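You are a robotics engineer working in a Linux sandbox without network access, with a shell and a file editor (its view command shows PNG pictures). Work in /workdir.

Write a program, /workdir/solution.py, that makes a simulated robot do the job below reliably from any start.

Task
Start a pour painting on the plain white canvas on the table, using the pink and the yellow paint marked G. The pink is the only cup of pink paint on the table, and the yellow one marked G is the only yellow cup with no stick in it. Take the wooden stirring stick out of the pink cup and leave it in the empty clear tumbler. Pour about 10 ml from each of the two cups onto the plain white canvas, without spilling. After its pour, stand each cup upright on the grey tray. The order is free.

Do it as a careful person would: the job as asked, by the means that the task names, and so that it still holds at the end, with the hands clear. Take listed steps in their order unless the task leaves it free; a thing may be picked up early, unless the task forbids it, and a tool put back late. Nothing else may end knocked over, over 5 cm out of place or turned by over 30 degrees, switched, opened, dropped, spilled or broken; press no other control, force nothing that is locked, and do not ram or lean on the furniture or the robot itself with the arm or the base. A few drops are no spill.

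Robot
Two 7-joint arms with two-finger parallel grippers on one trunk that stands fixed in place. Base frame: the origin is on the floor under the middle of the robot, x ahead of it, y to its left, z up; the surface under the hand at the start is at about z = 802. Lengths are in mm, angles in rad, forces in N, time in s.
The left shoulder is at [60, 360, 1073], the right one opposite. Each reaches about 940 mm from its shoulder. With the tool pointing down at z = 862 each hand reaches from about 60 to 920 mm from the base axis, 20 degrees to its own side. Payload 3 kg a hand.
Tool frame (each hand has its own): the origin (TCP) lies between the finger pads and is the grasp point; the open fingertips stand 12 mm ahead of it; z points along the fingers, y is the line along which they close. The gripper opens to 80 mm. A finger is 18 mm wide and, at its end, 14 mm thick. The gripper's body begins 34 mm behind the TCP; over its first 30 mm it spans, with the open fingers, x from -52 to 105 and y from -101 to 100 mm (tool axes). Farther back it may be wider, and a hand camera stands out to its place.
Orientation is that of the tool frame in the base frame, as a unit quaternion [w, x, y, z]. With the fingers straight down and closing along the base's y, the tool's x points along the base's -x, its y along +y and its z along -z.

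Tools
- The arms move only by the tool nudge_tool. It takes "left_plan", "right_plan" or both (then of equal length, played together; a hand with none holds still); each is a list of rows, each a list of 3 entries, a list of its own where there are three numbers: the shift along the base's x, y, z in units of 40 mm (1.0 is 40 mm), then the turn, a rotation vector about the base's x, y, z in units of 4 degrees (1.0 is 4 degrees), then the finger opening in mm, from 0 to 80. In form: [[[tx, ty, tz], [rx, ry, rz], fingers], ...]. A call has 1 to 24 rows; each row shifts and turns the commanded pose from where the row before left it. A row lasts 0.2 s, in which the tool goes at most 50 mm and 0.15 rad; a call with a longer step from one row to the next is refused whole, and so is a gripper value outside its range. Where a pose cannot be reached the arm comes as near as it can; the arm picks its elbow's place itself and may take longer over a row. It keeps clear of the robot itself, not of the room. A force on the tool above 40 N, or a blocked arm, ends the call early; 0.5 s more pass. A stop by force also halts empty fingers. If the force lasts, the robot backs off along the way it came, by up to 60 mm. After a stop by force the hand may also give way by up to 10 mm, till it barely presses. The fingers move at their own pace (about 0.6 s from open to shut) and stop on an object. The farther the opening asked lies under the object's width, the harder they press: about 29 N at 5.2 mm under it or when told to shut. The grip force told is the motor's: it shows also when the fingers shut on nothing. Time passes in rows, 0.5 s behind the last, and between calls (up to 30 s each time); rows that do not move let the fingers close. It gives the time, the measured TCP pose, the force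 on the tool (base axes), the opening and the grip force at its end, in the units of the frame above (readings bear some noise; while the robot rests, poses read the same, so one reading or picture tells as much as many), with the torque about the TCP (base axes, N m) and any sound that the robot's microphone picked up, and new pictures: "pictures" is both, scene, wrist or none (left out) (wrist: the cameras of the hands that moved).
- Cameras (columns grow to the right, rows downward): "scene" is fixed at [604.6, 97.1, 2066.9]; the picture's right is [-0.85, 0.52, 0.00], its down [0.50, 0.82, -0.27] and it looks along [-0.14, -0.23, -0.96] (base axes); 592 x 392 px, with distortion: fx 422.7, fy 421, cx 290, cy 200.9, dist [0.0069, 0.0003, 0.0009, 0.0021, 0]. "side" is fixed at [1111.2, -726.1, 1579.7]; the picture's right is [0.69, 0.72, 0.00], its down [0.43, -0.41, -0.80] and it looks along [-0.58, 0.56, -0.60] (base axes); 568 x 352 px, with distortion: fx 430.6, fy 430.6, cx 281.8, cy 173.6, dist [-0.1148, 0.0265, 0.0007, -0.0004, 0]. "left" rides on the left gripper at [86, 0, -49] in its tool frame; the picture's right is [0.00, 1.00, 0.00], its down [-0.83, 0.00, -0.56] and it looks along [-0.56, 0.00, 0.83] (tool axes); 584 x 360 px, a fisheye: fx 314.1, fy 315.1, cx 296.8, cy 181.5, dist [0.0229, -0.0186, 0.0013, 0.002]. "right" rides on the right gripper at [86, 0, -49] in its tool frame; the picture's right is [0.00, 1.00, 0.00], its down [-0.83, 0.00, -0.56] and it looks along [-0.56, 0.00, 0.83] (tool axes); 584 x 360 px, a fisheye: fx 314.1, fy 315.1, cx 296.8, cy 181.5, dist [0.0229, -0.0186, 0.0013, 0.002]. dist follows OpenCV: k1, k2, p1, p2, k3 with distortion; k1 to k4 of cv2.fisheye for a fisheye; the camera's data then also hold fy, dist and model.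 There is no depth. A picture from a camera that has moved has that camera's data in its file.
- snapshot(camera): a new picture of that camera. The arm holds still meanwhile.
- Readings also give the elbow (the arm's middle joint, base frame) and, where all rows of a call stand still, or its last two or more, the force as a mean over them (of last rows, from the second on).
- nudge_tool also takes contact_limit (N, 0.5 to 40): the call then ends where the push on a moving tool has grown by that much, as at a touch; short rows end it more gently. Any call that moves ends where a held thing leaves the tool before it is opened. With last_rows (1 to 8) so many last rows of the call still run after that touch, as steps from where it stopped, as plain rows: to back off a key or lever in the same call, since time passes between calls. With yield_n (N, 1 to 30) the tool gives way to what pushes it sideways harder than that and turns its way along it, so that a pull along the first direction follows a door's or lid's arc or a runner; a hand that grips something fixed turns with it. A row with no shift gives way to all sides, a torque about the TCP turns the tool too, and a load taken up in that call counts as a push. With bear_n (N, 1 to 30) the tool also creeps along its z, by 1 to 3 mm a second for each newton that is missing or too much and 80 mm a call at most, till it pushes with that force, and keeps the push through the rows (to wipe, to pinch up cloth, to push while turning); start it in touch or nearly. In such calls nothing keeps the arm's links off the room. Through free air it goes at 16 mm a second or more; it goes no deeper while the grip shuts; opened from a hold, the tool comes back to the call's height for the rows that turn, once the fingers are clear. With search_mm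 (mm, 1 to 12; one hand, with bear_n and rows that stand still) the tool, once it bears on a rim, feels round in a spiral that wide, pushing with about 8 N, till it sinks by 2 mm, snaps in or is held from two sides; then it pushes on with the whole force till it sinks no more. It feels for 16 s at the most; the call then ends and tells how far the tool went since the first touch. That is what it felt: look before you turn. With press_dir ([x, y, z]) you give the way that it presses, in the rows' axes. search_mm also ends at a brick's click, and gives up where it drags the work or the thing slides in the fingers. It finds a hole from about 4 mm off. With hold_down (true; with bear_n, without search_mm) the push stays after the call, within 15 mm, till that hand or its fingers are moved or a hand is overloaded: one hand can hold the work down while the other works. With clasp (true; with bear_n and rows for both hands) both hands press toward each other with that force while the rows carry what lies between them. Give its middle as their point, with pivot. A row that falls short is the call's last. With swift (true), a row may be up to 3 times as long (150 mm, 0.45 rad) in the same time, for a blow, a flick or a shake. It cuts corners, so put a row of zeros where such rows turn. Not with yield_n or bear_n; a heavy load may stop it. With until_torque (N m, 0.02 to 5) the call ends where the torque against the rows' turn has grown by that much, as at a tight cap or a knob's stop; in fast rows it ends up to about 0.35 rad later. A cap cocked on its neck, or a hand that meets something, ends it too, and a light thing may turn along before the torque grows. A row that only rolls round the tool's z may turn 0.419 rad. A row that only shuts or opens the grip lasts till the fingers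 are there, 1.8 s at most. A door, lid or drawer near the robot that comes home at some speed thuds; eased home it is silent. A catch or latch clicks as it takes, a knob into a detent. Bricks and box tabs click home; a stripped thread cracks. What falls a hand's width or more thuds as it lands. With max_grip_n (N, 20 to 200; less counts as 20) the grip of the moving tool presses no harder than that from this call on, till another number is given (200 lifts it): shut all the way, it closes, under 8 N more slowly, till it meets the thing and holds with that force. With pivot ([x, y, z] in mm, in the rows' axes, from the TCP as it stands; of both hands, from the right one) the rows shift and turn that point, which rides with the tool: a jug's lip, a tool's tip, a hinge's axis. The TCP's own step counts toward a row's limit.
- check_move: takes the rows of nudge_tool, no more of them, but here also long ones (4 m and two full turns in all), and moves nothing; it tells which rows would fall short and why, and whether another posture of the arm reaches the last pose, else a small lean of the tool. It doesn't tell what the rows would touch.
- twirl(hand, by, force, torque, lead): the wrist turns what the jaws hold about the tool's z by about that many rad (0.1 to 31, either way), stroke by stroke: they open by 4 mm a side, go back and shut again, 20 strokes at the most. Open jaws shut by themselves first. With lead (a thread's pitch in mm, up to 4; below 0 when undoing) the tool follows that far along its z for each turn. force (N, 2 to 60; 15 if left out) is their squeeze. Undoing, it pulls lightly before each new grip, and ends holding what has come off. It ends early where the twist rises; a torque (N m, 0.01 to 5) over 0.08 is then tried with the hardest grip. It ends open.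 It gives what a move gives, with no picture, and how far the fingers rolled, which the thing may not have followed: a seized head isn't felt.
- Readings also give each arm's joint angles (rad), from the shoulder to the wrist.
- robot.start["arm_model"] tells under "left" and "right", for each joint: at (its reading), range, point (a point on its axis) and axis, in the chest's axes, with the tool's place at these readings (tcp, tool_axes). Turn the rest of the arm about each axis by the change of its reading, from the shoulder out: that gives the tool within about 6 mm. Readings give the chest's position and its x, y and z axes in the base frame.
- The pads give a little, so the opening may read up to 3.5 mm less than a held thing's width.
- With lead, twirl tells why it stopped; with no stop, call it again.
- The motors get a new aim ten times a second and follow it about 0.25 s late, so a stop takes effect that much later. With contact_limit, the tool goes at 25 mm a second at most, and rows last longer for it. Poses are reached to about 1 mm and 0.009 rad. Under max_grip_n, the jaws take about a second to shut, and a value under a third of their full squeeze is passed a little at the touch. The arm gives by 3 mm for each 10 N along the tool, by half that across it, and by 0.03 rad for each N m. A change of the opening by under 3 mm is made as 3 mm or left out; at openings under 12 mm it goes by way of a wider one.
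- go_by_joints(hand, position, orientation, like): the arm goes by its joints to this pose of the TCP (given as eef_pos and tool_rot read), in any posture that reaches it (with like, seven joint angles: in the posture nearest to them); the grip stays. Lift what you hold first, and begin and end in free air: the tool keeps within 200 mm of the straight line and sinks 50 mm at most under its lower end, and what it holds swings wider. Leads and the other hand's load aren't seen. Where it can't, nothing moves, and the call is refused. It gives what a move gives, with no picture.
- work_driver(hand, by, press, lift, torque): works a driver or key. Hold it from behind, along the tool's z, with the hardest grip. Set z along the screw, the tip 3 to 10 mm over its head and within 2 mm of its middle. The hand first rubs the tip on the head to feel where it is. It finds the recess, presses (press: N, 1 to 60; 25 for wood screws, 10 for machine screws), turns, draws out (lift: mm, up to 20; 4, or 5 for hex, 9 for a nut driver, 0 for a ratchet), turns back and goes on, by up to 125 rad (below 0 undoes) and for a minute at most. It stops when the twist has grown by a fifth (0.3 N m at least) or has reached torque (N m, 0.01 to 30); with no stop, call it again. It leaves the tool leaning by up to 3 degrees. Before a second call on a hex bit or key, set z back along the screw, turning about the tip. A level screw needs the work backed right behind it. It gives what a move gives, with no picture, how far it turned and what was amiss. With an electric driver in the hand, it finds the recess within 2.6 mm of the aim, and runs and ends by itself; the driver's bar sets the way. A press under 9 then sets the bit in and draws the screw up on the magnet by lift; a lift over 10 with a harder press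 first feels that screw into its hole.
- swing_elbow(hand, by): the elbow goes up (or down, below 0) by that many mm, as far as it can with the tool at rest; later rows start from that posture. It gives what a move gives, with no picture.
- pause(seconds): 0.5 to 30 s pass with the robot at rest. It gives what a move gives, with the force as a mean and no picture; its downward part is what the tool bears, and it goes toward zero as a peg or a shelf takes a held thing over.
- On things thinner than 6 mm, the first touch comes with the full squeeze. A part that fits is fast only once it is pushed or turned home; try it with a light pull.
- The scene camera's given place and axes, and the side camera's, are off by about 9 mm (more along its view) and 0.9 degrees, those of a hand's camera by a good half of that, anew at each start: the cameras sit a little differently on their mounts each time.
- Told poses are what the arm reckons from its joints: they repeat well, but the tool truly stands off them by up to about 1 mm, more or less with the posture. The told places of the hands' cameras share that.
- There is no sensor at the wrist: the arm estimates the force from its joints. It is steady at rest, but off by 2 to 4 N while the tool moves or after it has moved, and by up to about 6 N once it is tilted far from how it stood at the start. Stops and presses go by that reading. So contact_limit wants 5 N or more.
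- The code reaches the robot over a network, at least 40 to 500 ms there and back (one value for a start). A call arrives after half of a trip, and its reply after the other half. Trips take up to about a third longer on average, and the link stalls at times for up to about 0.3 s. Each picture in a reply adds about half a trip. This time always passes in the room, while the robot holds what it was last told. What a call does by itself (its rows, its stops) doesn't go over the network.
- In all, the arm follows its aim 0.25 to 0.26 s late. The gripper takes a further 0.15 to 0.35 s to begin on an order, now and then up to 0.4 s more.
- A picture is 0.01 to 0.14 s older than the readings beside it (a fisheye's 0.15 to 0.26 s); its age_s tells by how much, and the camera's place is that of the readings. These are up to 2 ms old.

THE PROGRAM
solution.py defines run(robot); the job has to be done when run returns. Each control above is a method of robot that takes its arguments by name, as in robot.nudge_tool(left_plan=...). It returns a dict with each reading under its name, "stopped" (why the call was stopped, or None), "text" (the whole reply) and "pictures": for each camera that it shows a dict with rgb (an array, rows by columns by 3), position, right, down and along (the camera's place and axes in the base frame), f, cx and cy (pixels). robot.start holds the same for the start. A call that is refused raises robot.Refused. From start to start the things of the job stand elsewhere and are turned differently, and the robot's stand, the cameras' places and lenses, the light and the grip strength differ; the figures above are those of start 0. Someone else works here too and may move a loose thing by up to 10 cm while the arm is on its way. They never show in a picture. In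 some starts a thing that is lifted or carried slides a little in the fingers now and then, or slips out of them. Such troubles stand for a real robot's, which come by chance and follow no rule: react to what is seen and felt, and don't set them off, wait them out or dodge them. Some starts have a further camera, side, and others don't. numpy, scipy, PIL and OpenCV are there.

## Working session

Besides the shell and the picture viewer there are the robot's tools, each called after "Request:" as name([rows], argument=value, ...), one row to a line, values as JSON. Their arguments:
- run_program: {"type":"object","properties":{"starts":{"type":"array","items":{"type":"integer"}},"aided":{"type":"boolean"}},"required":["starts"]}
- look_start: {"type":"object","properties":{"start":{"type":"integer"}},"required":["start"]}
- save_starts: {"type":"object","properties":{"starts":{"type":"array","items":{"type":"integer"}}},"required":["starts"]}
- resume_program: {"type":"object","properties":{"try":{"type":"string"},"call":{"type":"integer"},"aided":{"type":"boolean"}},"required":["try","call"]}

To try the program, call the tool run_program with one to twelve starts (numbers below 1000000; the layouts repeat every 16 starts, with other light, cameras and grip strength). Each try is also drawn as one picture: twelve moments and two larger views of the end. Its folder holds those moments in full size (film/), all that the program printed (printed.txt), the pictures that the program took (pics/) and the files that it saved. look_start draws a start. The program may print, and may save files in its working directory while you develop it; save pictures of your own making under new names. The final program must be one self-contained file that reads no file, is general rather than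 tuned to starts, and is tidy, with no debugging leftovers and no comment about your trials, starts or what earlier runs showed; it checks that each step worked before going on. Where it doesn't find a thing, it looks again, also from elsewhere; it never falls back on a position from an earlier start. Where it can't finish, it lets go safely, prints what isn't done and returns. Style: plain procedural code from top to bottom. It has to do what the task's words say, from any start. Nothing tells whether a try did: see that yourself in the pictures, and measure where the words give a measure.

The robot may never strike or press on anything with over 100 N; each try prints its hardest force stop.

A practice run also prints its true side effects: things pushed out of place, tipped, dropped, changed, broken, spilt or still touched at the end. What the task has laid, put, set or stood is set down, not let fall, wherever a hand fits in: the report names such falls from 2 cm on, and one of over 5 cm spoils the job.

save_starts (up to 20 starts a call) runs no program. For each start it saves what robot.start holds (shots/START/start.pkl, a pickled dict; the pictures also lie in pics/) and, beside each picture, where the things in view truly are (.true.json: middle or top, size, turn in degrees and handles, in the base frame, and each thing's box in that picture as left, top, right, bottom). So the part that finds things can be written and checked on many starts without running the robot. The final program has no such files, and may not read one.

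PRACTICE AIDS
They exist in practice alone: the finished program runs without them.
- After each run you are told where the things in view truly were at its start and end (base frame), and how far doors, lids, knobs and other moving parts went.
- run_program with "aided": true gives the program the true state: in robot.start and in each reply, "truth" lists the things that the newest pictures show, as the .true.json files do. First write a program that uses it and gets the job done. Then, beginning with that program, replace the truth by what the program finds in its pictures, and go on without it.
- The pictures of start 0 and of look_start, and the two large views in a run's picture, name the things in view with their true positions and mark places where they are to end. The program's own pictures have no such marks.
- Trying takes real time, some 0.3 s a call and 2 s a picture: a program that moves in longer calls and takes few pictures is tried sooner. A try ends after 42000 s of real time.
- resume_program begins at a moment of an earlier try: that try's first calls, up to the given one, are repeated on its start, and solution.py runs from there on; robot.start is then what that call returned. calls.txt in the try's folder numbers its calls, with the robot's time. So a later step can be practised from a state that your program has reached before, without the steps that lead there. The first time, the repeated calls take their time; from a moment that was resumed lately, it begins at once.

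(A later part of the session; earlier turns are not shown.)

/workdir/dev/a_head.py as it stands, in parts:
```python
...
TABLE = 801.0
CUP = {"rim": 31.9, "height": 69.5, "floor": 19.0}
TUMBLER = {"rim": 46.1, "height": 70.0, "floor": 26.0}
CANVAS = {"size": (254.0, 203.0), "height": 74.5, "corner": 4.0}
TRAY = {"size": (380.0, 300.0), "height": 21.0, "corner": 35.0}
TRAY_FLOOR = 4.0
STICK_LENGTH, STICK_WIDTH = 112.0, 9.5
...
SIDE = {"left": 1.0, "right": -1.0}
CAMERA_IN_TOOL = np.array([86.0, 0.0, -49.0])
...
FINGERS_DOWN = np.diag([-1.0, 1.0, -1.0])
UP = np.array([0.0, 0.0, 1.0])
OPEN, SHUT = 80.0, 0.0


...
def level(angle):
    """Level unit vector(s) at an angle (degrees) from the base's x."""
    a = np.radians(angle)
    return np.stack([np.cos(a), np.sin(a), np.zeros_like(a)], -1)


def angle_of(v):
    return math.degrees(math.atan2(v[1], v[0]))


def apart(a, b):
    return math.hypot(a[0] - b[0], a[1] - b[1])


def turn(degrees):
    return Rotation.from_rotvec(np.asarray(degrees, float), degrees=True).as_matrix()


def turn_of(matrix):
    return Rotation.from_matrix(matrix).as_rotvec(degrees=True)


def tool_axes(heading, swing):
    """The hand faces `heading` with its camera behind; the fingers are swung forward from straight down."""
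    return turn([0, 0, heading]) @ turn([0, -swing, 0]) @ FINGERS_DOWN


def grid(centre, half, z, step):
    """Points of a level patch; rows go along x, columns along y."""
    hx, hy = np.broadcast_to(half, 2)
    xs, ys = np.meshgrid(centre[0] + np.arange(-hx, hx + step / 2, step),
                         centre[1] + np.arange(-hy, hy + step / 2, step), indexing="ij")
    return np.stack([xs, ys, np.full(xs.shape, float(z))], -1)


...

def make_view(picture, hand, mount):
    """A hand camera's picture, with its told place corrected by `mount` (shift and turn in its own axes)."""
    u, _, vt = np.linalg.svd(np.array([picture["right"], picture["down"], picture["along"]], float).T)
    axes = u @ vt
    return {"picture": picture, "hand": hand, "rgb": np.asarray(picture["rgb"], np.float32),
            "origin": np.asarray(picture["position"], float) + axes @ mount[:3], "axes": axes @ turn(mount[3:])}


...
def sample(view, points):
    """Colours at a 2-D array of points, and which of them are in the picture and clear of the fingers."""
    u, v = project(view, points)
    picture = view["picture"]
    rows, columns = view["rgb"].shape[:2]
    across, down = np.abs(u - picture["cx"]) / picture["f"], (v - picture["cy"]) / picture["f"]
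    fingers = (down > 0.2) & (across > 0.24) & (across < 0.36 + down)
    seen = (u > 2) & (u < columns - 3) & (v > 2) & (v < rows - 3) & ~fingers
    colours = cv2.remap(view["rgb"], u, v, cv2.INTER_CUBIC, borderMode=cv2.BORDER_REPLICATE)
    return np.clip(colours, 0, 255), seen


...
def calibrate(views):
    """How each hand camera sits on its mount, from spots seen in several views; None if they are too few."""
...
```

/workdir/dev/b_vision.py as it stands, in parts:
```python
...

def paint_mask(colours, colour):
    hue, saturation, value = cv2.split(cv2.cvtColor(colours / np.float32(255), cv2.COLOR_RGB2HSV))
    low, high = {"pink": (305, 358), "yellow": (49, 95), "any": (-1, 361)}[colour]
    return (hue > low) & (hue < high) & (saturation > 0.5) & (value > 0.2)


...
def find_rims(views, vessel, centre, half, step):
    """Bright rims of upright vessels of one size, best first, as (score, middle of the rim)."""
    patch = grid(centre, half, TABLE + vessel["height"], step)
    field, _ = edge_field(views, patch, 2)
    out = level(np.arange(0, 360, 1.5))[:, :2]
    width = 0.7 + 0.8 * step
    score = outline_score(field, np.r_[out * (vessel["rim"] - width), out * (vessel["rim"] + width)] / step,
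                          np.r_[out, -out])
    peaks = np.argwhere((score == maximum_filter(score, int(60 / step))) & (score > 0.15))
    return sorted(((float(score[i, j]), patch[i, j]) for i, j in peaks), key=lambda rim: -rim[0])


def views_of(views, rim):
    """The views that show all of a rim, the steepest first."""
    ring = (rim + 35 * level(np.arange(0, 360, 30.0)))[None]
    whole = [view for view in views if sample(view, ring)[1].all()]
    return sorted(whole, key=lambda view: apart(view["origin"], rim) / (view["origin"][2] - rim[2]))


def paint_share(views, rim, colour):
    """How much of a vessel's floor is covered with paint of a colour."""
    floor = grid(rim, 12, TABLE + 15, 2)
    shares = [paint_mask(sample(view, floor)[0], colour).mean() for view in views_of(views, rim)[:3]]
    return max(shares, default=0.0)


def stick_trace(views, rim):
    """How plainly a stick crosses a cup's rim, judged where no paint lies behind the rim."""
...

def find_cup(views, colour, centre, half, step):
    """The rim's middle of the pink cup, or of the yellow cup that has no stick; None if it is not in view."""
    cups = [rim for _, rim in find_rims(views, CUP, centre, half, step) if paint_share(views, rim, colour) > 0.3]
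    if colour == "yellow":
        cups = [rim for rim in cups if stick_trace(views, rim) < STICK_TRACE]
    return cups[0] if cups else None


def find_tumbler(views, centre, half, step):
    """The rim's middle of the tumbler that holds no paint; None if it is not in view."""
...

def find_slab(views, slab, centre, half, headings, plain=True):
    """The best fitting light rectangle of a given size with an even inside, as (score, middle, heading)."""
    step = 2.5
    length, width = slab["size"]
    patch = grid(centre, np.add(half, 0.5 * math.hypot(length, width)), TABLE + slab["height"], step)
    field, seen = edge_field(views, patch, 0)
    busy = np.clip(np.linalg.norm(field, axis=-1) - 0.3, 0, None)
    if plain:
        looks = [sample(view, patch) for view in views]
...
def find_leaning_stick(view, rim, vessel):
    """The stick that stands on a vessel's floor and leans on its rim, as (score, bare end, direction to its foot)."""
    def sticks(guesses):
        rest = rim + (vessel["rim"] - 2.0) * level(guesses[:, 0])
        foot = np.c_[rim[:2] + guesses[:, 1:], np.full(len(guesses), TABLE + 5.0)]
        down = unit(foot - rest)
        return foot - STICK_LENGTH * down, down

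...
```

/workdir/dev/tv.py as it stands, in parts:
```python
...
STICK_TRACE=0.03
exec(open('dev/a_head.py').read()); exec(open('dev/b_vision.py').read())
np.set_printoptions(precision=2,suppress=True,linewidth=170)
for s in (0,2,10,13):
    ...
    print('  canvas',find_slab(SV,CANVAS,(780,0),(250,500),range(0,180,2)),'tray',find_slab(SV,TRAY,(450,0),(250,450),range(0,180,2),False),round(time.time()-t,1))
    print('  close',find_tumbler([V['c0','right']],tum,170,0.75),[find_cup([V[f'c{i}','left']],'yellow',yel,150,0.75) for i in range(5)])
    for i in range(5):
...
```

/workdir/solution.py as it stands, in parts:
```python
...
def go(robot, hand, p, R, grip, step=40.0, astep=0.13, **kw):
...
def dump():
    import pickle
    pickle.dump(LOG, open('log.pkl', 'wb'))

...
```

```bash
cd /workdir && python3 - <<'E'
s=open('dev/b_vision.py').read()
s=s.replace('def paint_mask(colours, colour):','def paint_mask(colours, colour, least=0.5):').replace('(saturation > 0.5)','(saturation > least)')
s=s.replace('paint_mask(sample(view, floor)[0], colour).mean()','paint_mask(sample(view, floor)[0], colour, 0.3).mean()')
s=s.replace('vessel["rim"] - 2.0','vessel["rim"] - 5.0')
a=s.index('def find_cup'); b=s.index('def find_slab')
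s=s[:a]+'''def find_cups(views, colour, centre, half, step):
    """Rims of the cups with paint of a colour; first the plainest, and of yellow ones those that show no stick."""
    cups = [(score, rim) for score, rim in find_rims(views, CUP, centre, half, step)
            if paint_share(views, rim, colour) > 0.3]
    if colour == "yellow":
        cups.sort(key=lambda cup: stick_trace(views, cup[1]) - 0.02 * cup[0])
    return [rim for _, rim in cups]


def find_tumblers(views, centre, half, step):
    """Rims of the tumblers through whose floor the table shows, the plainest first."""
    tumblers = []
    for _, rim in find_rims(views, TUMBLER, centre, half, step):
        above = views_of(views, rim)[:2]
        if above:
            ring = (rim + 56 * level(np.arange(0, 360, 10.0)))[None]
            around = np.concatenate([sample(view, ring)[0][0] for view in above])
            inside = np.concatenate([sample(view, grid(rim, 16, TABLE, 4))[0].reshape(-1, 3) for view in above])
            unlike = np.abs(np.log((inside[:, None] + 20) / (around + 20))).max(-1).min(-1)
            if np.percentile(unlike, 35) < 0.15:
                tumblers.append(rim)
    return tumblers


'''+s[b:]
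s=s.replace('(score > 0.15)','(score > 0.22)')
open('dev/b_vision.py','w').write(s)
s=open('dev/tv.py').read()
s=s.replace("np.set_print","find_cup=lambda *a:(find_cups(*a)+[None])[0]\ndef find_tumbler(*a):\n    t=find_tumblers(*a); print('  nt',len(t),end=''); return (t+[None])[0]\nnp.set_print")
s=s.replace("[find_cup([V[f'c{i}','left']],'yellow',yel,150,0.75) for i in range(5)]","[np.r_[(r:=find_cup([V[f'c{i}','left']],'yellow',yel,150,0.75))[:2],10*stick_trace([V[f'c{i}','left']],r)] for i in range(5)]")
open('dev/tv.py','w').write(s)
E
python3 dev/tv.py 2>&1 | sed 's/array//g' | grep -v "  tum"
```

```text
0 [ 0.19 -0.04  0.68  0.   -0.03  0.03  0.3  -0.06  0.2  -0.   -0.02  0.01] 2.7
  cup 0.86 [345.5 341.5] [0.   1.   0.17]
  cup 0.78 [ 458.  -270.5] [0.77 0.   0.97]
  cup 0.64 [656. 259.] [0.   0.8  0.48]
  cup 0.48 [ 632. -200.] [0.   1.   4.21]
  cup 0.43 [ 627.5 -464. ] [0.   0.54 0.63]
  nt 1  canvas (0.8296879529953003, ([839.92,  -5.08, 875.5 ]), 178.0) tray (0.8816418051719666, ([325.43,  -4.57, 822.  ]), 92.0) 6.1
  nt 1  close [ 338.25 -425.5   871.  ] [([344.  , 341.5 ,   0.08]), ([344.  , 341.5 ,   0.11]), ([343.25, 341.5 ,   0.08]), ([343.25, 341.5 ,   0.07]), ([343.25, 341.5 ,   0.04])]
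    [ 457.25 -269.75] 0.77 [ 442.5  -265.05  852.93] -13.1 33.1
    [ 458.   -269.75] 0.82 [ 444.29 -266.57  852.01] -9.8 34.8
    [ 458. -269.] 0.86 [ 443.28 -265.3   852.74] -11.6 33.4
2 [ 0.12 -0.25  0.44 -0.02  0.   -0.    0.51  0.28  0.08  0.03 -0.02 -0.01] 2.7
  cup 0.76 [ 456.5 -221. ] [0.75 0.   0.88]
  cup 0.73 [654.5 308.5] [0.   0.89 0.42]
  cup 0.58 [ 632.  -150.5] [0.   1.   4.16]
  cup 0.56 [539. 451.] [0.   0.39 0.29]
  cup 0.44 [ 627.5 -414.5] [0.   0.82 0.8 ]
  nt 3  canvas (0.8611466288566589, ([839.92,  42.42, 875.5 ]), 178.0) tray (0.9212133288383484, ([340.43,  40.43, 822.  ]), 90.0) 6.2
  nt 1  close [ 437.25 -365.5   871.  ] [([539.  , 450.25,   0.18]), ([539.75, 450.25,   0.14]), ([539.  , 451.  ,   0.18]), ([539.75, 451.  ,   0.12]), ([539.  , 451.  ,   0.09])]
    [ 457.25 -220.25] 0.75 [ 441.53 -215.83  853.52] -12.0 31.9
    [ 458.75 -221.  ] 0.75 [ 444.43 -217.15  852.48] -9.4 33.9
    [ 458.   -220.25] 0.85 [ 443.81 -216.28  852.43] -11.5 34.0
    [ 458.   -220.25] 0.74 [ 439.48 -215.53  855.62] -13.3 27.6
10 [ 0.37  0.17  0.35  0.03 -0.02  0.   -0.05  0.34  0.26  0.04  0.01 -0.02] 2.6
  cup 0.89 [245.  266.5] [0.   0.79 0.19]
  cup 0.78 [ 456.5 -270.5] [0.77 0.   1.  ]
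  cup 0.71 [656. 259.] [0.   0.83 0.5 ]
  cup 0.51 [ 632. -200.] [0.  1.  3.2]
  cup 0.45 [ 627.5 -464. ] [0.   0.18 0.38]
  nt 2  canvas (0.8420782685279846, ([842.42,  -7.58, 875.5 ]), 178.0) tray (0.9214766621589661, ([340.43,  -9.57, 822.  ]), 90.0) 6.1
  nt 1  close [ 321.  -515.5  871. ] [([244.25, 266.5 ,   0.04]), ([245.  , 265.75,   0.07]), ([243.5 , 266.5 ,   0.07]), ([245.  , 266.5 ,   0.03]), ([245.  , 266.5 ,   0.05])]
    [ 457.25 -270.5 ] 0.82 [ 441.72 -266.05  853.39] -11.0 32.2
    [ 457.25 -271.25] 0.83 [ 442.01 -267.9   853.03] -12.1 32.9
    [ 458.   -271.25] 0.85 [ 442.71 -266.89  853.21] -11.2 32.5
    [ 457.25 -271.25] 0.74 [ 443.41 -267.7   852.15] -11.4 34.5
13 [ 0.31  0.28  0.89  0.03 -0.03  0.    0.14 -0.52  0.04 -0.05 -0.04  0.04] 2.9
  cup 0.9 [354.5 397. ] [0.   1.   0.07]
  cup 0.77 [ 458.  -270.5] [0.81 0.   0.9 ]
  cup 0.68 [654.5 257.5] [0.   0.82 0.45]
  cup 0.54 [ 632. -200.] [0.   1.   4.45]
  cup 0.48 [ 627.5 -464. ] [0.   0.8  0.52]
  nt 2  canvas (0.8442108035087585, ([839.92,  -7.58, 875.5 ]), 178.0) tray (0.9213230609893799, ([340.43,  -9.57, 822.  ]), 90.0) 6.2
  nt 1  close [ 242.25 -276.25  871.  ] [([353.75, 397.75,   0.05]), ([353.75, 397.  ,   0.05]), ([353.  , 397.75,   0.07]), ([353.75, 397.75,   0.04]), ([353.75, 397.75,   0.04])]
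    [ 458.  -270.5] 0.82 [ 442.98 -265.92  853.07] -11.1 32.8
    [ 457.25 -269.  ] 0.84 [ 444.15 -266.03  851.59] -9.2 35.5
    [ 457.25 -269.75] 0.86 [ 443.17 -266.48  852.26] -12.4 34.3
    [ 457.25 -269.75] 0.76 [ 436.47 -265.14  857.44] -16.0 23.3
```

```bash
cd /workdir && python3 - <<'E'
s=open('dev/a_head.py').read()
s=s.replace('''OPEN, SHUT = 80.0, 0.0
''','''WRIST_IN_TOOL = np.array([88.0, 0.0, -207.0])
WRIST_REACH = 704.0
OPEN, SHUT = 80.0, 0.0
CARRY = TABLE + 200.0

# The pour. Angles are in degrees.
GRASP_HEIGHT = 55.0         # of the fingers on a cup
GRASP_SWING = -30.0         # lets the hand's camera look into the cup and keeps it off the canvas in the pour
PORTION = 10.0              # ml
STICK_TRACE = 0.035         # a cup whose rim shows more has a stick in it
''')
s=s.replace('def make_view(picture, hand, mount):','def make_view(picture, hand, mount, holding=False):').replace('"hand": hand, "rgb"','"hand": hand, "holding": holding, "rgb"')
s=s.replace('''    fingers = (down > 0.2) & (across > 0.24) & (across < 0.36 + down)
''','''    fingers = (across < 0.36 + down) & (down > 0.06 if view["holding"] else (down > 0.2) & (across > 0.24))
''')
open('dev/a_head.py','w').write(s)
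E
cat >> dev/b_vision.py <<'E'

def puddle_area(view, spot, colour):
    """The area (mm2) of the round puddle at a spot. Its near edge may be out of view, its far one behind the stream."""
    step = 0.5
    plan = grid((0, 0), 70, 0, step)
    colours, seen = sample(view, spot + plan @ turn([0, 0, angle_of(spot - view["origin"])]).T)
    paint = cv2.morphologyEx((paint_mask(colours, colour, 0.4) & seen).astype(np.uint8), cv2.MORPH_OPEN, np.ones((5, 5)))
    outlines = [o[:, 0] for o in cv2.findContours(paint, cv2.RETR_EXTERNAL, cv2.CHAIN_APPROX_NONE)[0]
                if cv2.pointPolygonTest(o, (70 / step, 70 / step), True) > -20 / step]
    if not outlines:
        return 0.0
    columns, rows = max(outlines, key=cv2.contourArea).T
    edge = plan[rows, columns, :2]
    near = edge[np.abs(edge[:, 0]) < 25]
    if not len(near):
        return 0.0
    one, other = near[np.argmin(near[:, 1])], near[np.argmax(near[:, 1])]
    circle = np.r_[(one + other) / 2, (other[1] - one[1]) / 2]
    edge = edge[cv2.erode(seen.astype(np.uint8), np.ones((9, 9)))[rows, columns] > 0]
    if circle[2] > 15 and len(edge) > 40:
        for scale in (3.0, 0.7):
            circle = least_squares(lambda c: np.linalg.norm(edge - c[:2], axis=1) - c[2], circle,
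                                   loss="cauchy", f_scale=scale).x
    return math.pi * circle[2] ** 2

E
cat > dev/c_move.py <<'E'

# ---------------------------------------------------------------- moving

def shoulder(hand):
    return np.array([60.0, 360.0 * SIDE[hand], 1073.0])


def bearing(hand, point):
    return angle_of(point - shoulder(hand))


def pose_of(job, hand):
    w, x, y, z = job["reading"][hand + "_tool_rot"]
    return np.array(job["reading"][hand + "_eef_pos"], float), Rotation.from_quat([x, y, z, w]).as_matrix()


def pose_numbers(hand, pose):
    """Place, tilt (two numbers) and heading of a pose; the heading counts the way round that the wrist can turn."""
    place, axes = pose
    _, _, z, w = Rotation.from_matrix(axes @ FINGERS_DOWN).as_quat()
    least = bearing(hand, place) - 135
    heading = (math.degrees(2 * math.atan2(z, w)) - least) % 360 + least
    return np.r_[place, turn_of(turn([0, 0, -heading]) @ axes @ FINGERS_DOWN)[:2], heading]


def leg(hand, start, goal, step, spin, ramp=3):
    """Poses, one a row, from start to goal at no more than step mm and spin degrees a row, eased at both ends."""
    a, b = pose_numbers(hand, start), pose_numbers(hand, goal)
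    count = math.ceil(max(np.linalg.norm(b[:3] - a[:3]) / step, np.linalg.norm(b[3:] - a[3:]) / spin, 0.5)) + ramp - 1
    pace = np.minimum(ramp, np.minimum(np.arange(count) + 1, count - np.arange(count)))
    between = a + np.outer(np.cumsum(pace) / pace.sum(), b - a)
    return [(n[:3], turn([0, 0, n[5]]) @ turn([n[3], n[4], 0]) @ FINGERS_DOWN) for n in between]


def rows_to(job, hand, goals, step=45.0, spin=8.0, ramp=3):
    poses = [pose_of(job, hand)]
    for goal in goals:
        poses += leg(hand, poses[-1], goal, step, spin, ramp)
    return [[((b[0] - a[0]) / 40).tolist(), (turn_of(b[1] @ a[1].T) / 4).tolist(), job["grip"][hand]]
            for a, b in zip(poses, poses[1:])]


def still(job, hand, count):
    return [[[0.0, 0.0, 0.0], [0.0, 0.0, 0.0], job["grip"][hand]]] * count


def play(job, plans, **options):
    """Runs rows for one hand or both; tells whether they ran to their end."""
    count = max(len(rows) for rows in plans.values())
    plans = {hand + "_plan": rows + still(job, hand, count - len(rows)) for hand, rows in plans.items()}
    size = math.ceil(count / math.ceil(count / 24))
    for first in range(0, count, size):
        part = {name: rows[first:first + size] for name, rows in plans.items()}
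        job["reading"] = job["robot"].nudge_tool(**part, **options)
        if job["reading"]["stopped"]:
            return False
    return True


def move(job, hand, goals, step=45.0, spin=8.0, **options):
    """Takes a hand through poses; tells whether it arrived."""
    for goal in goals:
        if not play(job, {hand: rows_to(job, hand, [goal], step, spin)}, **options):
            return False
    place, axes = pose_of(job, hand)
    return np.linalg.norm(place - goals[-1][0]) < 5 and np.linalg.norm(turn_of(axes @ goals[-1][1].T)) < 3


def over(pose, z):
    return np.array([pose[0][0], pose[0][1], z]), pose[1]


def rise(job, hand, z=CARRY):
    here = pose_of(job, hand)
    return here[0][2] > z - 5 or move(job, hand, [over(here, z)], step=30)


def can_reach(job, hand, goals):
    rows = rows_to(job, hand, goals, step=150, spin=25, ramp=1)
    return "would fall short" not in job["robot"].check_move(**{hand + "_plan": rows[:24]})["text"]


def set_grip(job, hand, opening):
    """Opens the fingers, or shuts them gently; gives their opening."""
    job["grip"][hand] = opening
    play(job, {hand: still(job, hand, 3)}, max_grip_n=20)
    return job["reading"][hand + "_grip_width"]


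def holds(job, hand, least):
    return job["grip"][hand] == SHUT and job["reading"][hand + "_grip_width"] > least


def take_view(job, hand):
    play(job, {hand: still(job, hand, 1)})
    picture = job["robot"].snapshot(camera=hand)["pictures"][hand]
    return make_view(picture, hand, job["mounts"][hand], holds(job, hand, 30))


def looking_down(hand, point, height):
    """The pose in which the hand's camera looks straight down at a point from a height over the table."""
    axes = tool_axes(np.clip(bearing(hand, point), -60, 60), -34)
    return np.array([point[0], point[1], TABLE + height]) - axes @ CAMERA_IN_TOOL, axes


def clearance(job, pose, but):
    """The gap between the open hand at a pose and the vessels on the table, other than the one named."""
    body = [(x, y, z) for x in (-52, -25, 0, 35) for y in range(-100, 101, 20) for z in (-34, -65, -100, -135)]
    camera = [(105, y, z) for y in (-25, 0, 25) for z in (-34, -70)]
    fingers = [(x, side * y, z) for x in (-9, 9) for side in (-1, 1) for y, z in ((54, 12), (60, -12), (78, -30))]
    points = pose[0] + np.array(body + camera + fingers, float) @ pose[1].T
    things = job["clutter"] + [(rim, 52 if name == "tumbler" else 34, 85 if name == "tumbler" else 76)
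                               for name, rim in job["rims"].items() if name != but]
    gaps = [np.maximum(np.linalg.norm((points - rim)[:, :2], axis=1) - radius, points[:, 2] - TABLE - height).min()
            for rim, radius, height in things]
    return min(gaps, default=100.0)


def choose(job, hand, poses, but):
    """Of several poses, one that the hand can come down to: as clear of other things as need be, with little turning."""
    here = pose_numbers(hand, pose_of(job, hand))

    def cost(pose):
        return np.linalg.norm((pose_numbers(hand, pose) - here)[3:]) / 30 - min(clearance(job, pose, but), 30)

    for pose in sorted(poses, key=cost):
        if can_reach(job, hand, [over(pose, CARRY), over(pose, pose[0][2] - 12)]):
            return pose
    return None

E
cat > dev/d_task.py <<'E'

# ---------------------------------------------------------------- looking round

SURVEY = [((700, 200, 1160), -30, -8), ((640, 330, 1100), -85, -15), ((600, 330, 1120), 50, -30), ((470, 340, 1160), 0, -34)]
SECOND_SURVEY = [((640, 420, 1170), 25, -15), ((620, 170, 1180), 0, -20), ((420, 520, 1150), 30, -34), ((430, 220, 1150), -20, -40)]
WHOLE_TABLE = ((520, 0), (380, 720))


def side_pose(hand, place, heading, swing):
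    """A pose given for the left hand, mirrored for the right."""
    return np.array(place, float) * [1, SIDE[hand], 1], tool_axes(heading * SIDE[hand], swing)


def survey(job, stations):
    """Views of the table from the hands that are free."""
    hands = [hand for hand in SIDE if job["grip"][hand] != SHUT]
    views = []
    for hand in hands:
        rise(job, hand)
    for station in stations if hands else []:
        play(job, {hand: rows_to(job, hand, [side_pose(hand, *station)]) + still(job, hand, 3) for hand in hands})
        views += [make_view(job["robot"].snapshot(camera=hand)["pictures"][hand], hand, job["mounts"][hand])
                  for hand in hands]
    return views


def park(job, hand):
    rise(job, hand)
    move(job, hand, [side_pose(hand, *SURVEY[-1])])


def find_vessels(views, name, centre, half, step):
    if name == "tumbler":
        return find_tumblers(views, centre, half, step)
    return find_cups(views, name, centre, half, step)


def look_round(job):
    """Calibrates the hand cameras and finds the things of the job; gives the names of those it missed."""
    pictures = job["robot"].start["pictures"]
    views = [make_view(pictures[hand], hand, np.zeros(6)) for hand in SIDE if hand in pictures]
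    for stations in (SURVEY, SECOND_SURVEY + SURVEY[-1:]):
        views += survey(job, stations)
        mounts = calibrate([make_view(view["picture"], view["hand"], np.zeros(6)) for view in views])
        job["mounts"] = mounts or job["mounts"]
        views = [make_view(view["picture"], view["hand"], job["mounts"][view["hand"]]) for view in views]
        for name in ("pink", "yellow", "tumbler"):
            rims = find_vessels(views, name, *WHOLE_TABLE, 1.5)
            if rims:
                job["rims"][name] = rims[0]
        for name, slab, centre in (("canvas", CANVAS, (750, 0)), ("tray", TRAY, (450, 0))):
            score, middle, heading = find_slab(views, slab, centre, (270, 480), range(0, 180, 3), name == "canvas")
            if score > 0.35:
                job[name] = find_slab(views, slab, middle, 10, heading + np.arange(-2, 3), name == "canvas")[1:]
        missed = [name for name in ("pink", "yellow", "tumbler", "canvas", "tray")
                  if name not in job["rims"] and name not in job]
        if mounts and not missed:
            break
    for vessel, shapes in ((CUP, ((36, 74), (46, 104))), (TUMBLER, ((52, 78),))):
        for _, rim in find_rims(views, vessel, *WHOLE_TABLE, 1.5):
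            if all(apart(rim, known) > 50 for known in job["rims"].values()):
                job["clutter"] += [(rim, radius, height) for radius, height in shapes]
    return missed


def spot_vessel(job, view, name):
    """Notes where a vessel stands, from a close view of where it stood; tells whether the view shows it."""
    rims = find_vessels([view], name, job["rims"][name], 180, 0.75)
    if name == "yellow":
        rims = [rim for rim in rims if stick_trace([view], rim) < STICK_TRACE]
    if rims:
        job["rims"][name] = rims[0]
    return bool(rims)


def look_at(job, hand, name):
    """A view of a vessel from straight above it, wherever it stands by now; None if it can't be found."""
    def from_above():
        for height in (280, 430, 280, 280, 280):
            aim = job["rims"][name]
            move(job, hand, [looking_down(hand, aim, height)])
            view = take_view(job, hand)
            found = spot_vessel(job, view, name)
            if found and height == 280 and apart(aim, job["rims"][name]) < 25:
                return view
            if not found and height > 280:
                return None
        return None

    rise(job, hand, CARRY - 20)
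    view = from_above()
    if view is None:
        for rim in find_vessels(survey(job, SECOND_SURVEY + SURVEY[-1:]), name, *WHOLE_TABLE, 1.5)[:3]:
            job["rims"][name] = rim
            view = from_above()
            if view is not None:
                break
    return view


def check_slab(job, hand, name, slab):
    """Looks whether the canvas or the tray still lies where it lay, and notes its new place if not."""
    middle, heading = job[name]
    views = [take_view(job, hand)]
    if find_slab(views, slab, middle, 6, [heading], False)[0] > 0.3:
        return True
    other = "left" if hand == "right" else "right"
    station = side_pose(other, (560, 340, 1160), -25, 5) if name == "canvas" else side_pose(other, (470, 340, 1160), -70, -5)
    move(job, other, [station])
    views.append(take_view(job, other))
    park(job, other)
    score, middle, heading = find_slab(views, slab, middle, 130, heading + np.arange(-44, 45, 2), False)
    if score > 0.3:
        job[name] = middle, heading
    return score > 0.3


# ---------------------------------------------------------------- the stick

STICK_HOLD = 7.0


def take_stick(job, hand):
    """Takes the stick out of the pink cup; gives the direction to its foot in tool axes, or None."""
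    view = look_at(job, hand, "pink")
    if view is None:
        return None
    score, tip, down = find_leaning_stick(view, job["rims"]["pink"], CUP)
    if score < 0.3:
        return None
    grasp = choose(job, hand, [(tip + STICK_HOLD * down, tool_axes(angle_of(-down), 0))], "pink")
    if grasp is None:
        return None
    if not move(job, hand, [over(grasp, CARRY), over(grasp, tip[2] + 45)]):
        return None
    view = take_view(job, hand)
    if not spot_vessel(job, view, "pink"):
        return None
    score, near_tip, down = find_leaning_stick(view, job["rims"]["pink"], CUP)
    if score < 0.3 or apart(tip, near_tip) > 12:
        return None
    grasp = near_tip + STICK_HOLD * down, tool_axes(angle_of(-down), 0)
    job["grip"][hand] = 36.0
    if not (move(job, hand, [over(grasp, near_tip[2] + 25)]) and move(job, hand, [grasp], step=5, contact_limit=8)):
        return None
    set_grip(job, hand, SHUT)
    rise(job, hand, CARRY + 40)
    return grasp[1].T @ down if holds(job, hand, 1.0) else None


def leave_stick(job, hand, down):
    """Stands the held stick in the tumbler, leaning toward the rim, and lets go."""
    rim = job["rims"]["tumbler"]
    slant = math.degrees(math.atan2(down[0], down[2]))

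    def standing(heading, lean):
        axes = tool_axes(heading, slant - lean)
        foot = job["rims"]["tumbler"] * [1, 1, 0] + (TABLE + 5) * UP - np.sign(lean) * 17 * level(heading)
        return foot - axes @ down * (STICK_LENGTH - STICK_HOLD), axes

    options = [(bearing(hand, rim) + h, lean) for h in range(-90, 200, 30) for lean in (26, -22)]
    poses = [standing(*option) for option in options]
    goal = choose(job, hand, poses, "tumbler")
    if goal is None:
        return False
    option = options[[pose is goal for pose in poses].index(True)]
    move(job, hand, [over(goal, CARRY + 40)], step=30)
    view = take_view(job, hand)
    print("tumbler seen", spot_vessel(job, view, "tumbler"), option, rim, job["rims"]["tumbler"])
    goal = standing(*option)
    move(job, hand, [over(goal, CARRY), over(goal, goal[0][2] + 20)], step=20)
    move(job, hand, [goal], step=3, contact_limit=6)
    take_view(job, hand)
    set_grip(job, hand, 30.0)
    rise(job, hand)
    job["grip"][hand] = OPEN
    return True


# ---------------------------------------------------------------- the cups

def upright_poses(hand, foot):
    """The ways to hold a cup that stands on a point."""
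    return [(foot + GRASP_HEIGHT * UP, tool_axes(bearing(hand, foot) + heading, GRASP_SWING))
            for heading in range(-105, 196, 15)]


def take_cup(job, hand, colour):
    """One try at picking a cup up."""
    job["grip"][hand] = OPEN
    if look_at(job, hand, colour) is None:
        return False
    rim = job["rims"][colour]
    grasp = choose(job, hand, upright_poses(hand, rim - CUP["height"] * UP), colour)
    if grasp is None or not move(job, hand, [over(grasp, CARRY - 20), over(grasp, rim[2] + 55)]):
        return False
    if not spot_vessel(job, take_view(job, hand), colour) or apart(rim, job["rims"][colour]) > 10:
        return False
    grasp = job["rims"][colour] + (GRASP_HEIGHT - CUP["height"]) * UP, grasp[1]
    if not (move(job, hand, [over(grasp, rim[2] + 22)]) and move(job, hand, [grasp], step=5, contact_limit=8)):
        return False
    take_view(job, hand)
    if not 42 < set_grip(job, hand, SHUT) < 66:
        set_grip(job, hand, OPEN)
        return False
    take_view(job, hand)
    move(job, hand, [over(grasp, CARRY)], step=20)
    return holds(job, hand, 30)


def pouring_pose(hand, spot, tilt, height=80.0):
    """The pose that holds the cup's lip over a spot, or as near to it as the arm reaches at that tilt."""
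    heading = bearing(hand, spot)
    axes = tool_axes(heading, GRASP_SWING + tilt)
    lip = axes @ tool_axes(0, GRASP_SWING).T @ [-CUP["rim"], 0, CUP["height"] - GRASP_HEIGHT - 5]
    place = spot - lip * [1, 1, 0] + height * UP
    wrist = place + axes @ WRIST_IN_TOOL - shoulder(hand)
    too_far = math.hypot(wrist[0], wrist[1]) - math.sqrt(WRIST_REACH ** 2 - wrist[2] ** 2)
    return place - max(too_far, 0.0) * level(heading), axes


def pouring_spot(job, hand):
    """Each hand pours on its own side of the canvas; the one with the longer way, nearer to the robot."""
    middle, heading = job["canvas"]
    along = level(heading) * (1 if level(heading)[0] > 0 else -1)
    across = np.cross(UP, along)
    farther = max(SIDE, key=lambda side: apart(middle, shoulder(side)))
    return middle + along * (-66 if hand == farther else -15) + across * SIDE[hand] * 43


def pour(job, hand, colour):
    spot = pouring_spot(job, hand)
    high = CARRY - spot[2] + 15
    move(job, hand, [pouring_pose(hand, spot - 220 * level(bearing(hand, spot)), 0, high)], step=30, spin=6)
    move(job, hand, [pouring_pose(hand, spot, 35, high)], step=22, spin=4)
    print("canvas", check_slab(job, hand, "canvas", CANVAS), spot)
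    move(job, hand, [pouring_pose(hand, spot, 52, high - 20), pouring_pose(hand, spot, 62)], step=15, spin=3)
    take_view(job, hand)
    tilt, log = 62.0, []
    while tilt < 86 and len(log) < 60:
        play(job, {hand: rows_to(job, hand, [pouring_pose(hand, spot, tilt)], ramp=1) if not log or log[-1][2] != tilt else still(job, hand, 1)}, pictures="wrist")
        picture = job["reading"]["pictures"][hand]
        area = puddle_area(make_view(picture, hand, job["mounts"][hand], True), spot, colour)
        log.append((job["reading"]["clock"] - picture["age_s"], area, tilt))
        if area < 20:
            tilt += 2 if tilt < 68 else 1
            continue
        rate = (area - log[-2][1]) / (log[-1][0] - log[-2][0])
        if area + 2.0 * rate > 5200:
            break
        if rate < 150 and log[-3][1] > 20:
            tilt += 1
    play(job, {hand: rows_to(job, hand, [pouring_pose(hand, spot, 58)], ramp=1)})
    for wait in (1, 6):
        job["reading"] = job["robot"].pause(seconds=wait)
        log.append((job["reading"]["clock"], puddle_area(take_view(job, hand), spot, colour), 58))
    print("POUR", colour, [(round(t, 1), round(a), th) for t, a, th in log[[a > 0 for _, a, _ in log].index(True) - 1:]])
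    move(job, hand, [pouring_pose(hand, spot, 35, high)], step=15, spin=3)
    move(job, hand, [pouring_pose(hand, spot - 220 * level(bearing(hand, spot)), 0, high)], step=22, spin=4)


def stand_cup(job, hand, colour):
    middle, heading = job["tray"]
    foot = middle * [1, 1, 0] + [30, 80 * SIDE[hand], TABLE + TRAY_FLOOR]
    move(job, hand, [(foot + [60, 0, 280], tool_axes(bearing(hand, foot) / 2, GRASP_SWING))], step=30, spin=6)
    print("tray", check_slab(job, hand, "tray", TRAY))
    goal = choose(job, hand, upright_poses(hand, foot), colour)
    move(job, hand, [over(goal, CARRY), over(goal, goal[0][2] + 15)], step=25, spin=6)
    move(job, hand, [over(goal, goal[0][2] - 8)], step=1.5, contact_limit=6)
    print("down at", pose_of(job, hand)[0] - goal[0])
    take_view(job, hand)
    set_grip(job, hand, OPEN)
    rise(job, hand)
    job["rims"][colour] = foot + CUP["height"] * UP
    print("stands", spot_vessel(job, take_view(job, hand), colour), job["rims"][colour] - foot)


def run(robot):
    job = {"robot": robot, "reading": robot.start, "grip": dict.fromkeys(SIDE, OPEN),
           "mounts": dict.fromkeys(SIDE, np.zeros(6)), "rims": {}, "clutter": []}
    print(look_round(job), job["rims"], job["canvas"], job["tray"])
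    look_at(job, "right", "tumbler")
    for _ in range(3):
        down = take_stick(job, "right")
        if down is not None:
            leave_stick(job, "right", down)
            break
        set_grip(job, "right", OPEN)
    look_at(job, "right", "tumbler")
    for hand, colour in (("right", "pink"), ("left", "yellow")):
        if any(take_cup(job, hand, colour) for _ in range(3)):
            pour(job, hand, colour)
            stand_cup(job, hand, colour)
        park(job, hand)
E
cat > dev/z_log.py <<'E'


# ---- development wrapper
import pickle, sys, types
_run = run
def run(robot):
    np.set_printoptions(precision=1, suppress=True, linewidth=200)
    LOG = [dict(call='start', where='', args={}, r=robot.start)]
    JOB = {}
    def wrap(name):
        def f(**kw):
            fr, names = sys._getframe(1), []
            while fr and len(names) < 12:
                if 'job' in fr.f_locals: JOB['job'] = fr.f_locals['job']
                names.append(fr.f_code.co_name)
                if fr.f_code.co_name == 'run': break
                fr = fr.f_back
            where = '<'.join(n for n in names if n not in ('play', 'run') and n[0] != '<')
            r = getattr(robot, name)(**kw)
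            LOG.append(dict(call=name, where=where, args=kw, r=r, mounts=JOB.get('job', {}).get('mounts'), rims=dict(JOB.get('job', {}).get('rims', {}))))
            return r
        return f
    proxy = types.SimpleNamespace(start=robot.start, Refused=robot.Refused, **{n: wrap(n) for n in ('nudge_tool', 'snapshot', 'check_move', 'pause', 'go_by_joints', 'swing_elbow')})
    import io, contextlib
    buf = io.StringIO()
    try:
        with contextlib.redirect_stdout(buf):
            _run(proxy)
            if 'epilogue' in globals(): epilogue(JOB['job'])
    finally:
        open('out.txt', 'w').write(buf.getvalue())
        LOG[0]['job'] = {k: v for k, v in JOB.get('job', {}).items() if k not in ('robot', 'reading')}
        pickle.dump(LOG, open('log.pkl', 'wb'))
E
cat > dev/mk.sh <<'E'
#!/bin/sh
cd /workdir; cat dev/a_head.py dev/b_vision.py dev/c_move.py dev/d_task.py "$@" > solution.py; python3 -m py_compile solution.py
E
chmod +x dev/mk.sh; dev/mk.sh dev/z_log.py
```

```text
(no output)
```

Request:
run_program(starts=[0,3], aided=true)

```text
start 0: the program ran to its end; ended at 180 s after 144 calls; force stops 0; side effects: none; picture: runs/009_start0/film.png
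truly, at the start (base frame, mm): pink-tipped cup-g stirring stick middle [443.0, -267.0, 853.0], turned -12.0 degrees; plastic tumbler middle [337.0, -426.0, 836.0], turned 18.0 degrees; paint cup middle [459.0, -270.0, 836.0], turned -90.0 degrees; white canvas middle [842.0, -7.0, 868.0], turned -91.0 degrees; drip tray middle [326.0, -6.0, 811.0], turned -87.0 degrees; paint cup middle [344.0, 341.0, 835.0], turned -45.0 degrees; orange-tipped cup-g stirring stick middle [634.0, 73.0, 856.0], turned 99.0 degrees; paint cup middle [631.0, 89.0, 837.0], turned -90.0 degrees; yellow-tipped cup-p stirring stick middle [644.0, 249.0, 854.0], turned 36.0 degrees; paper cup middle [724.0, 138.0, 831.0], turned -58.0 degrees; paper cup middle [714.0, 66.0, 831.0], turned -82.0 degrees; paint cup middle [656.0, 258.0, 837.0], turned -90.0 degrees; orange-tipped cup-p stirring stick middle [660.0, 337.0, 854.0], turned -150.0 degrees; paper cup middle [731.0, 294.0, 831.0], turned -70.0 degrees; paint cup middle [647.0, 330.0, 837.0], turned -90.0 degrees; orange-tipped cup-a stirring stick middle [625.0, -361.0, 856.0], turned -108.0 degrees
truly, at the end (base frame, mm): pink-tipped cup-g stirring stick middle [323.0, -424.0, 848.0], turned -14.0 degrees; plastic tumbler middle [337.0, -426.0, 836.0], turned 18.0 degrees; paint cup middle [459.0, -270.0, 836.0], turned -90.0 degrees; white canvas middle [842.0, -7.0, 868.0], turned -91.0 degrees; drip tray middle [326.0, -6.0, 811.0], turned -87.0 degrees; paint cup middle [356.0, 73.0, 839.0], turned -72.0 degrees; orange-tipped cup-a stirring stick middle [625.0, -361.0, 856.0], turned -108.0 degrees; paint cup middle [620.0, -377.0, 837.0], turned -90.0 degrees; orange-tipped cup-p stirring stick middle [660.0, 337.0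, 854.0], turned -150.0 degrees; yellow-tipped cup-a stirring stick middle [635.0, -448.0, 856.0], turned -114.0 degrees; yellow-tipped cup-p stirring stick middle [644.0, 249.0, 854.0], turned 36.0 degrees; plastic tumbler middle [631.0, 410.0, 838.0], turned -90.0 degrees; paint cup middle [647.0, 330.0, 837.0], turned -90.0 degrees; paint cup middle [628.0, -463.0, 837.0], turned -90.0 degrees; yellow-tipped cup-l stirring stick middle [644.0, -192.0, 854.0], turned -147.0 degrees; paint cup middle [656.0, 258.0, 837.0], turned -90.0 degrees

start 3: the program ran to its end; ended at 239 s after 186 calls; force stops 0; side effects: none; picture: runs/009_start3/film.png
truly, at the start (base frame, mm): pink-tipped cup-g stirring stick middle [493.0, -317.0, 853.0], turned -12.0 degrees; plastic tumbler middle [403.0, -405.0, 836.0], turned -124.0 degrees; paint cup middle [509.0, -320.0, 836.0], turned -90.0 degrees; white canvas middle [892.0, -57.0, 868.0], turned -91.0 degrees; drip tray middle [390.0, -60.0, 811.0], turned -90.0 degrees; paint cup middle [306.0, 204.0, 835.0], turned -58.0 degrees; orange-tipped cup-g stirring stick middle [684.0, 23.0, 856.0], turned 99.0 degrees; paint cup middle [681.0, 39.0, 837.0], turned -90.0 degrees; orange-tipped cup-a stirring stick middle [675.0, -411.0, 856.0], turned -108.0 degrees; yellow-tipped cup-p stirring stick middle [694.0, 199.0, 854.0], turned 36.0 degrees; yellow-tipped cup-l stirring stick middle [694.0, -242.0, 854.0], turned -147.0 degrees; orange-tipped cup-l stirring stick middle [666.0, -179.0, 854.0], turned -9.0 degrees; paper cup middle [764.0, 16.0, 831.0], turned -82.0 degrees; paint cup middle [670.0, -427.0, 837.0], turned -90.0 degrees; paint cup middle [682.0, -250.0, 837.0], turned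 -90.0 degrees
truly, at the end (base frame, mm): pink-tipped cup-g stirring stick middle [390.0, -401.0, 845.0], turned -9.0 degrees; plastic tumbler middle [403.0, -405.0, 836.0], turned -124.0 degrees; paint cup middle [423.0, -140.0, 839.0], turned -109.0 degrees; white canvas middle [892.0, -57.0, 868.0], turned -91.0 degrees; drip tray middle [390.0, -60.0, 811.0], turned -90.0 degrees; paint cup middle [420.0, 20.0, 839.0], turned -9.0 degrees; orange-tipped cup-a stirring stick middle [675.0, -411.0, 856.0], turned -108.0 degrees; plastic tumbler middle [681.0, 360.0, 838.0], turned -90.0 degrees; paint cup middle [670.0, -427.0, 837.0], turned -90.0 degrees; yellow-tipped cup-l stirring stick middle [694.0, -242.0, 854.0], turned -147.0 degrees; orange-tipped cup-p stirring stick middle [710.0, 287.0, 854.0], turned -150.0 degrees; orange-tipped cup-l stirring stick middle [666.0, -179.0, 854.0], turned -9.0 degrees; paint cup middle [682.0, -250.0, 837.0], turned -90.0 degrees; paint cup middle [697.0, 280.0, 837.0], turned -90.0 degrees; yellow-tipped cup-p stirring stick middle [694.0, 199.0, 854.0], turned 36.0 degrees; yellow-tipped cup-a stirring stick middle [685.0, -498.0, 856.0], turned -114.0 degrees
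```

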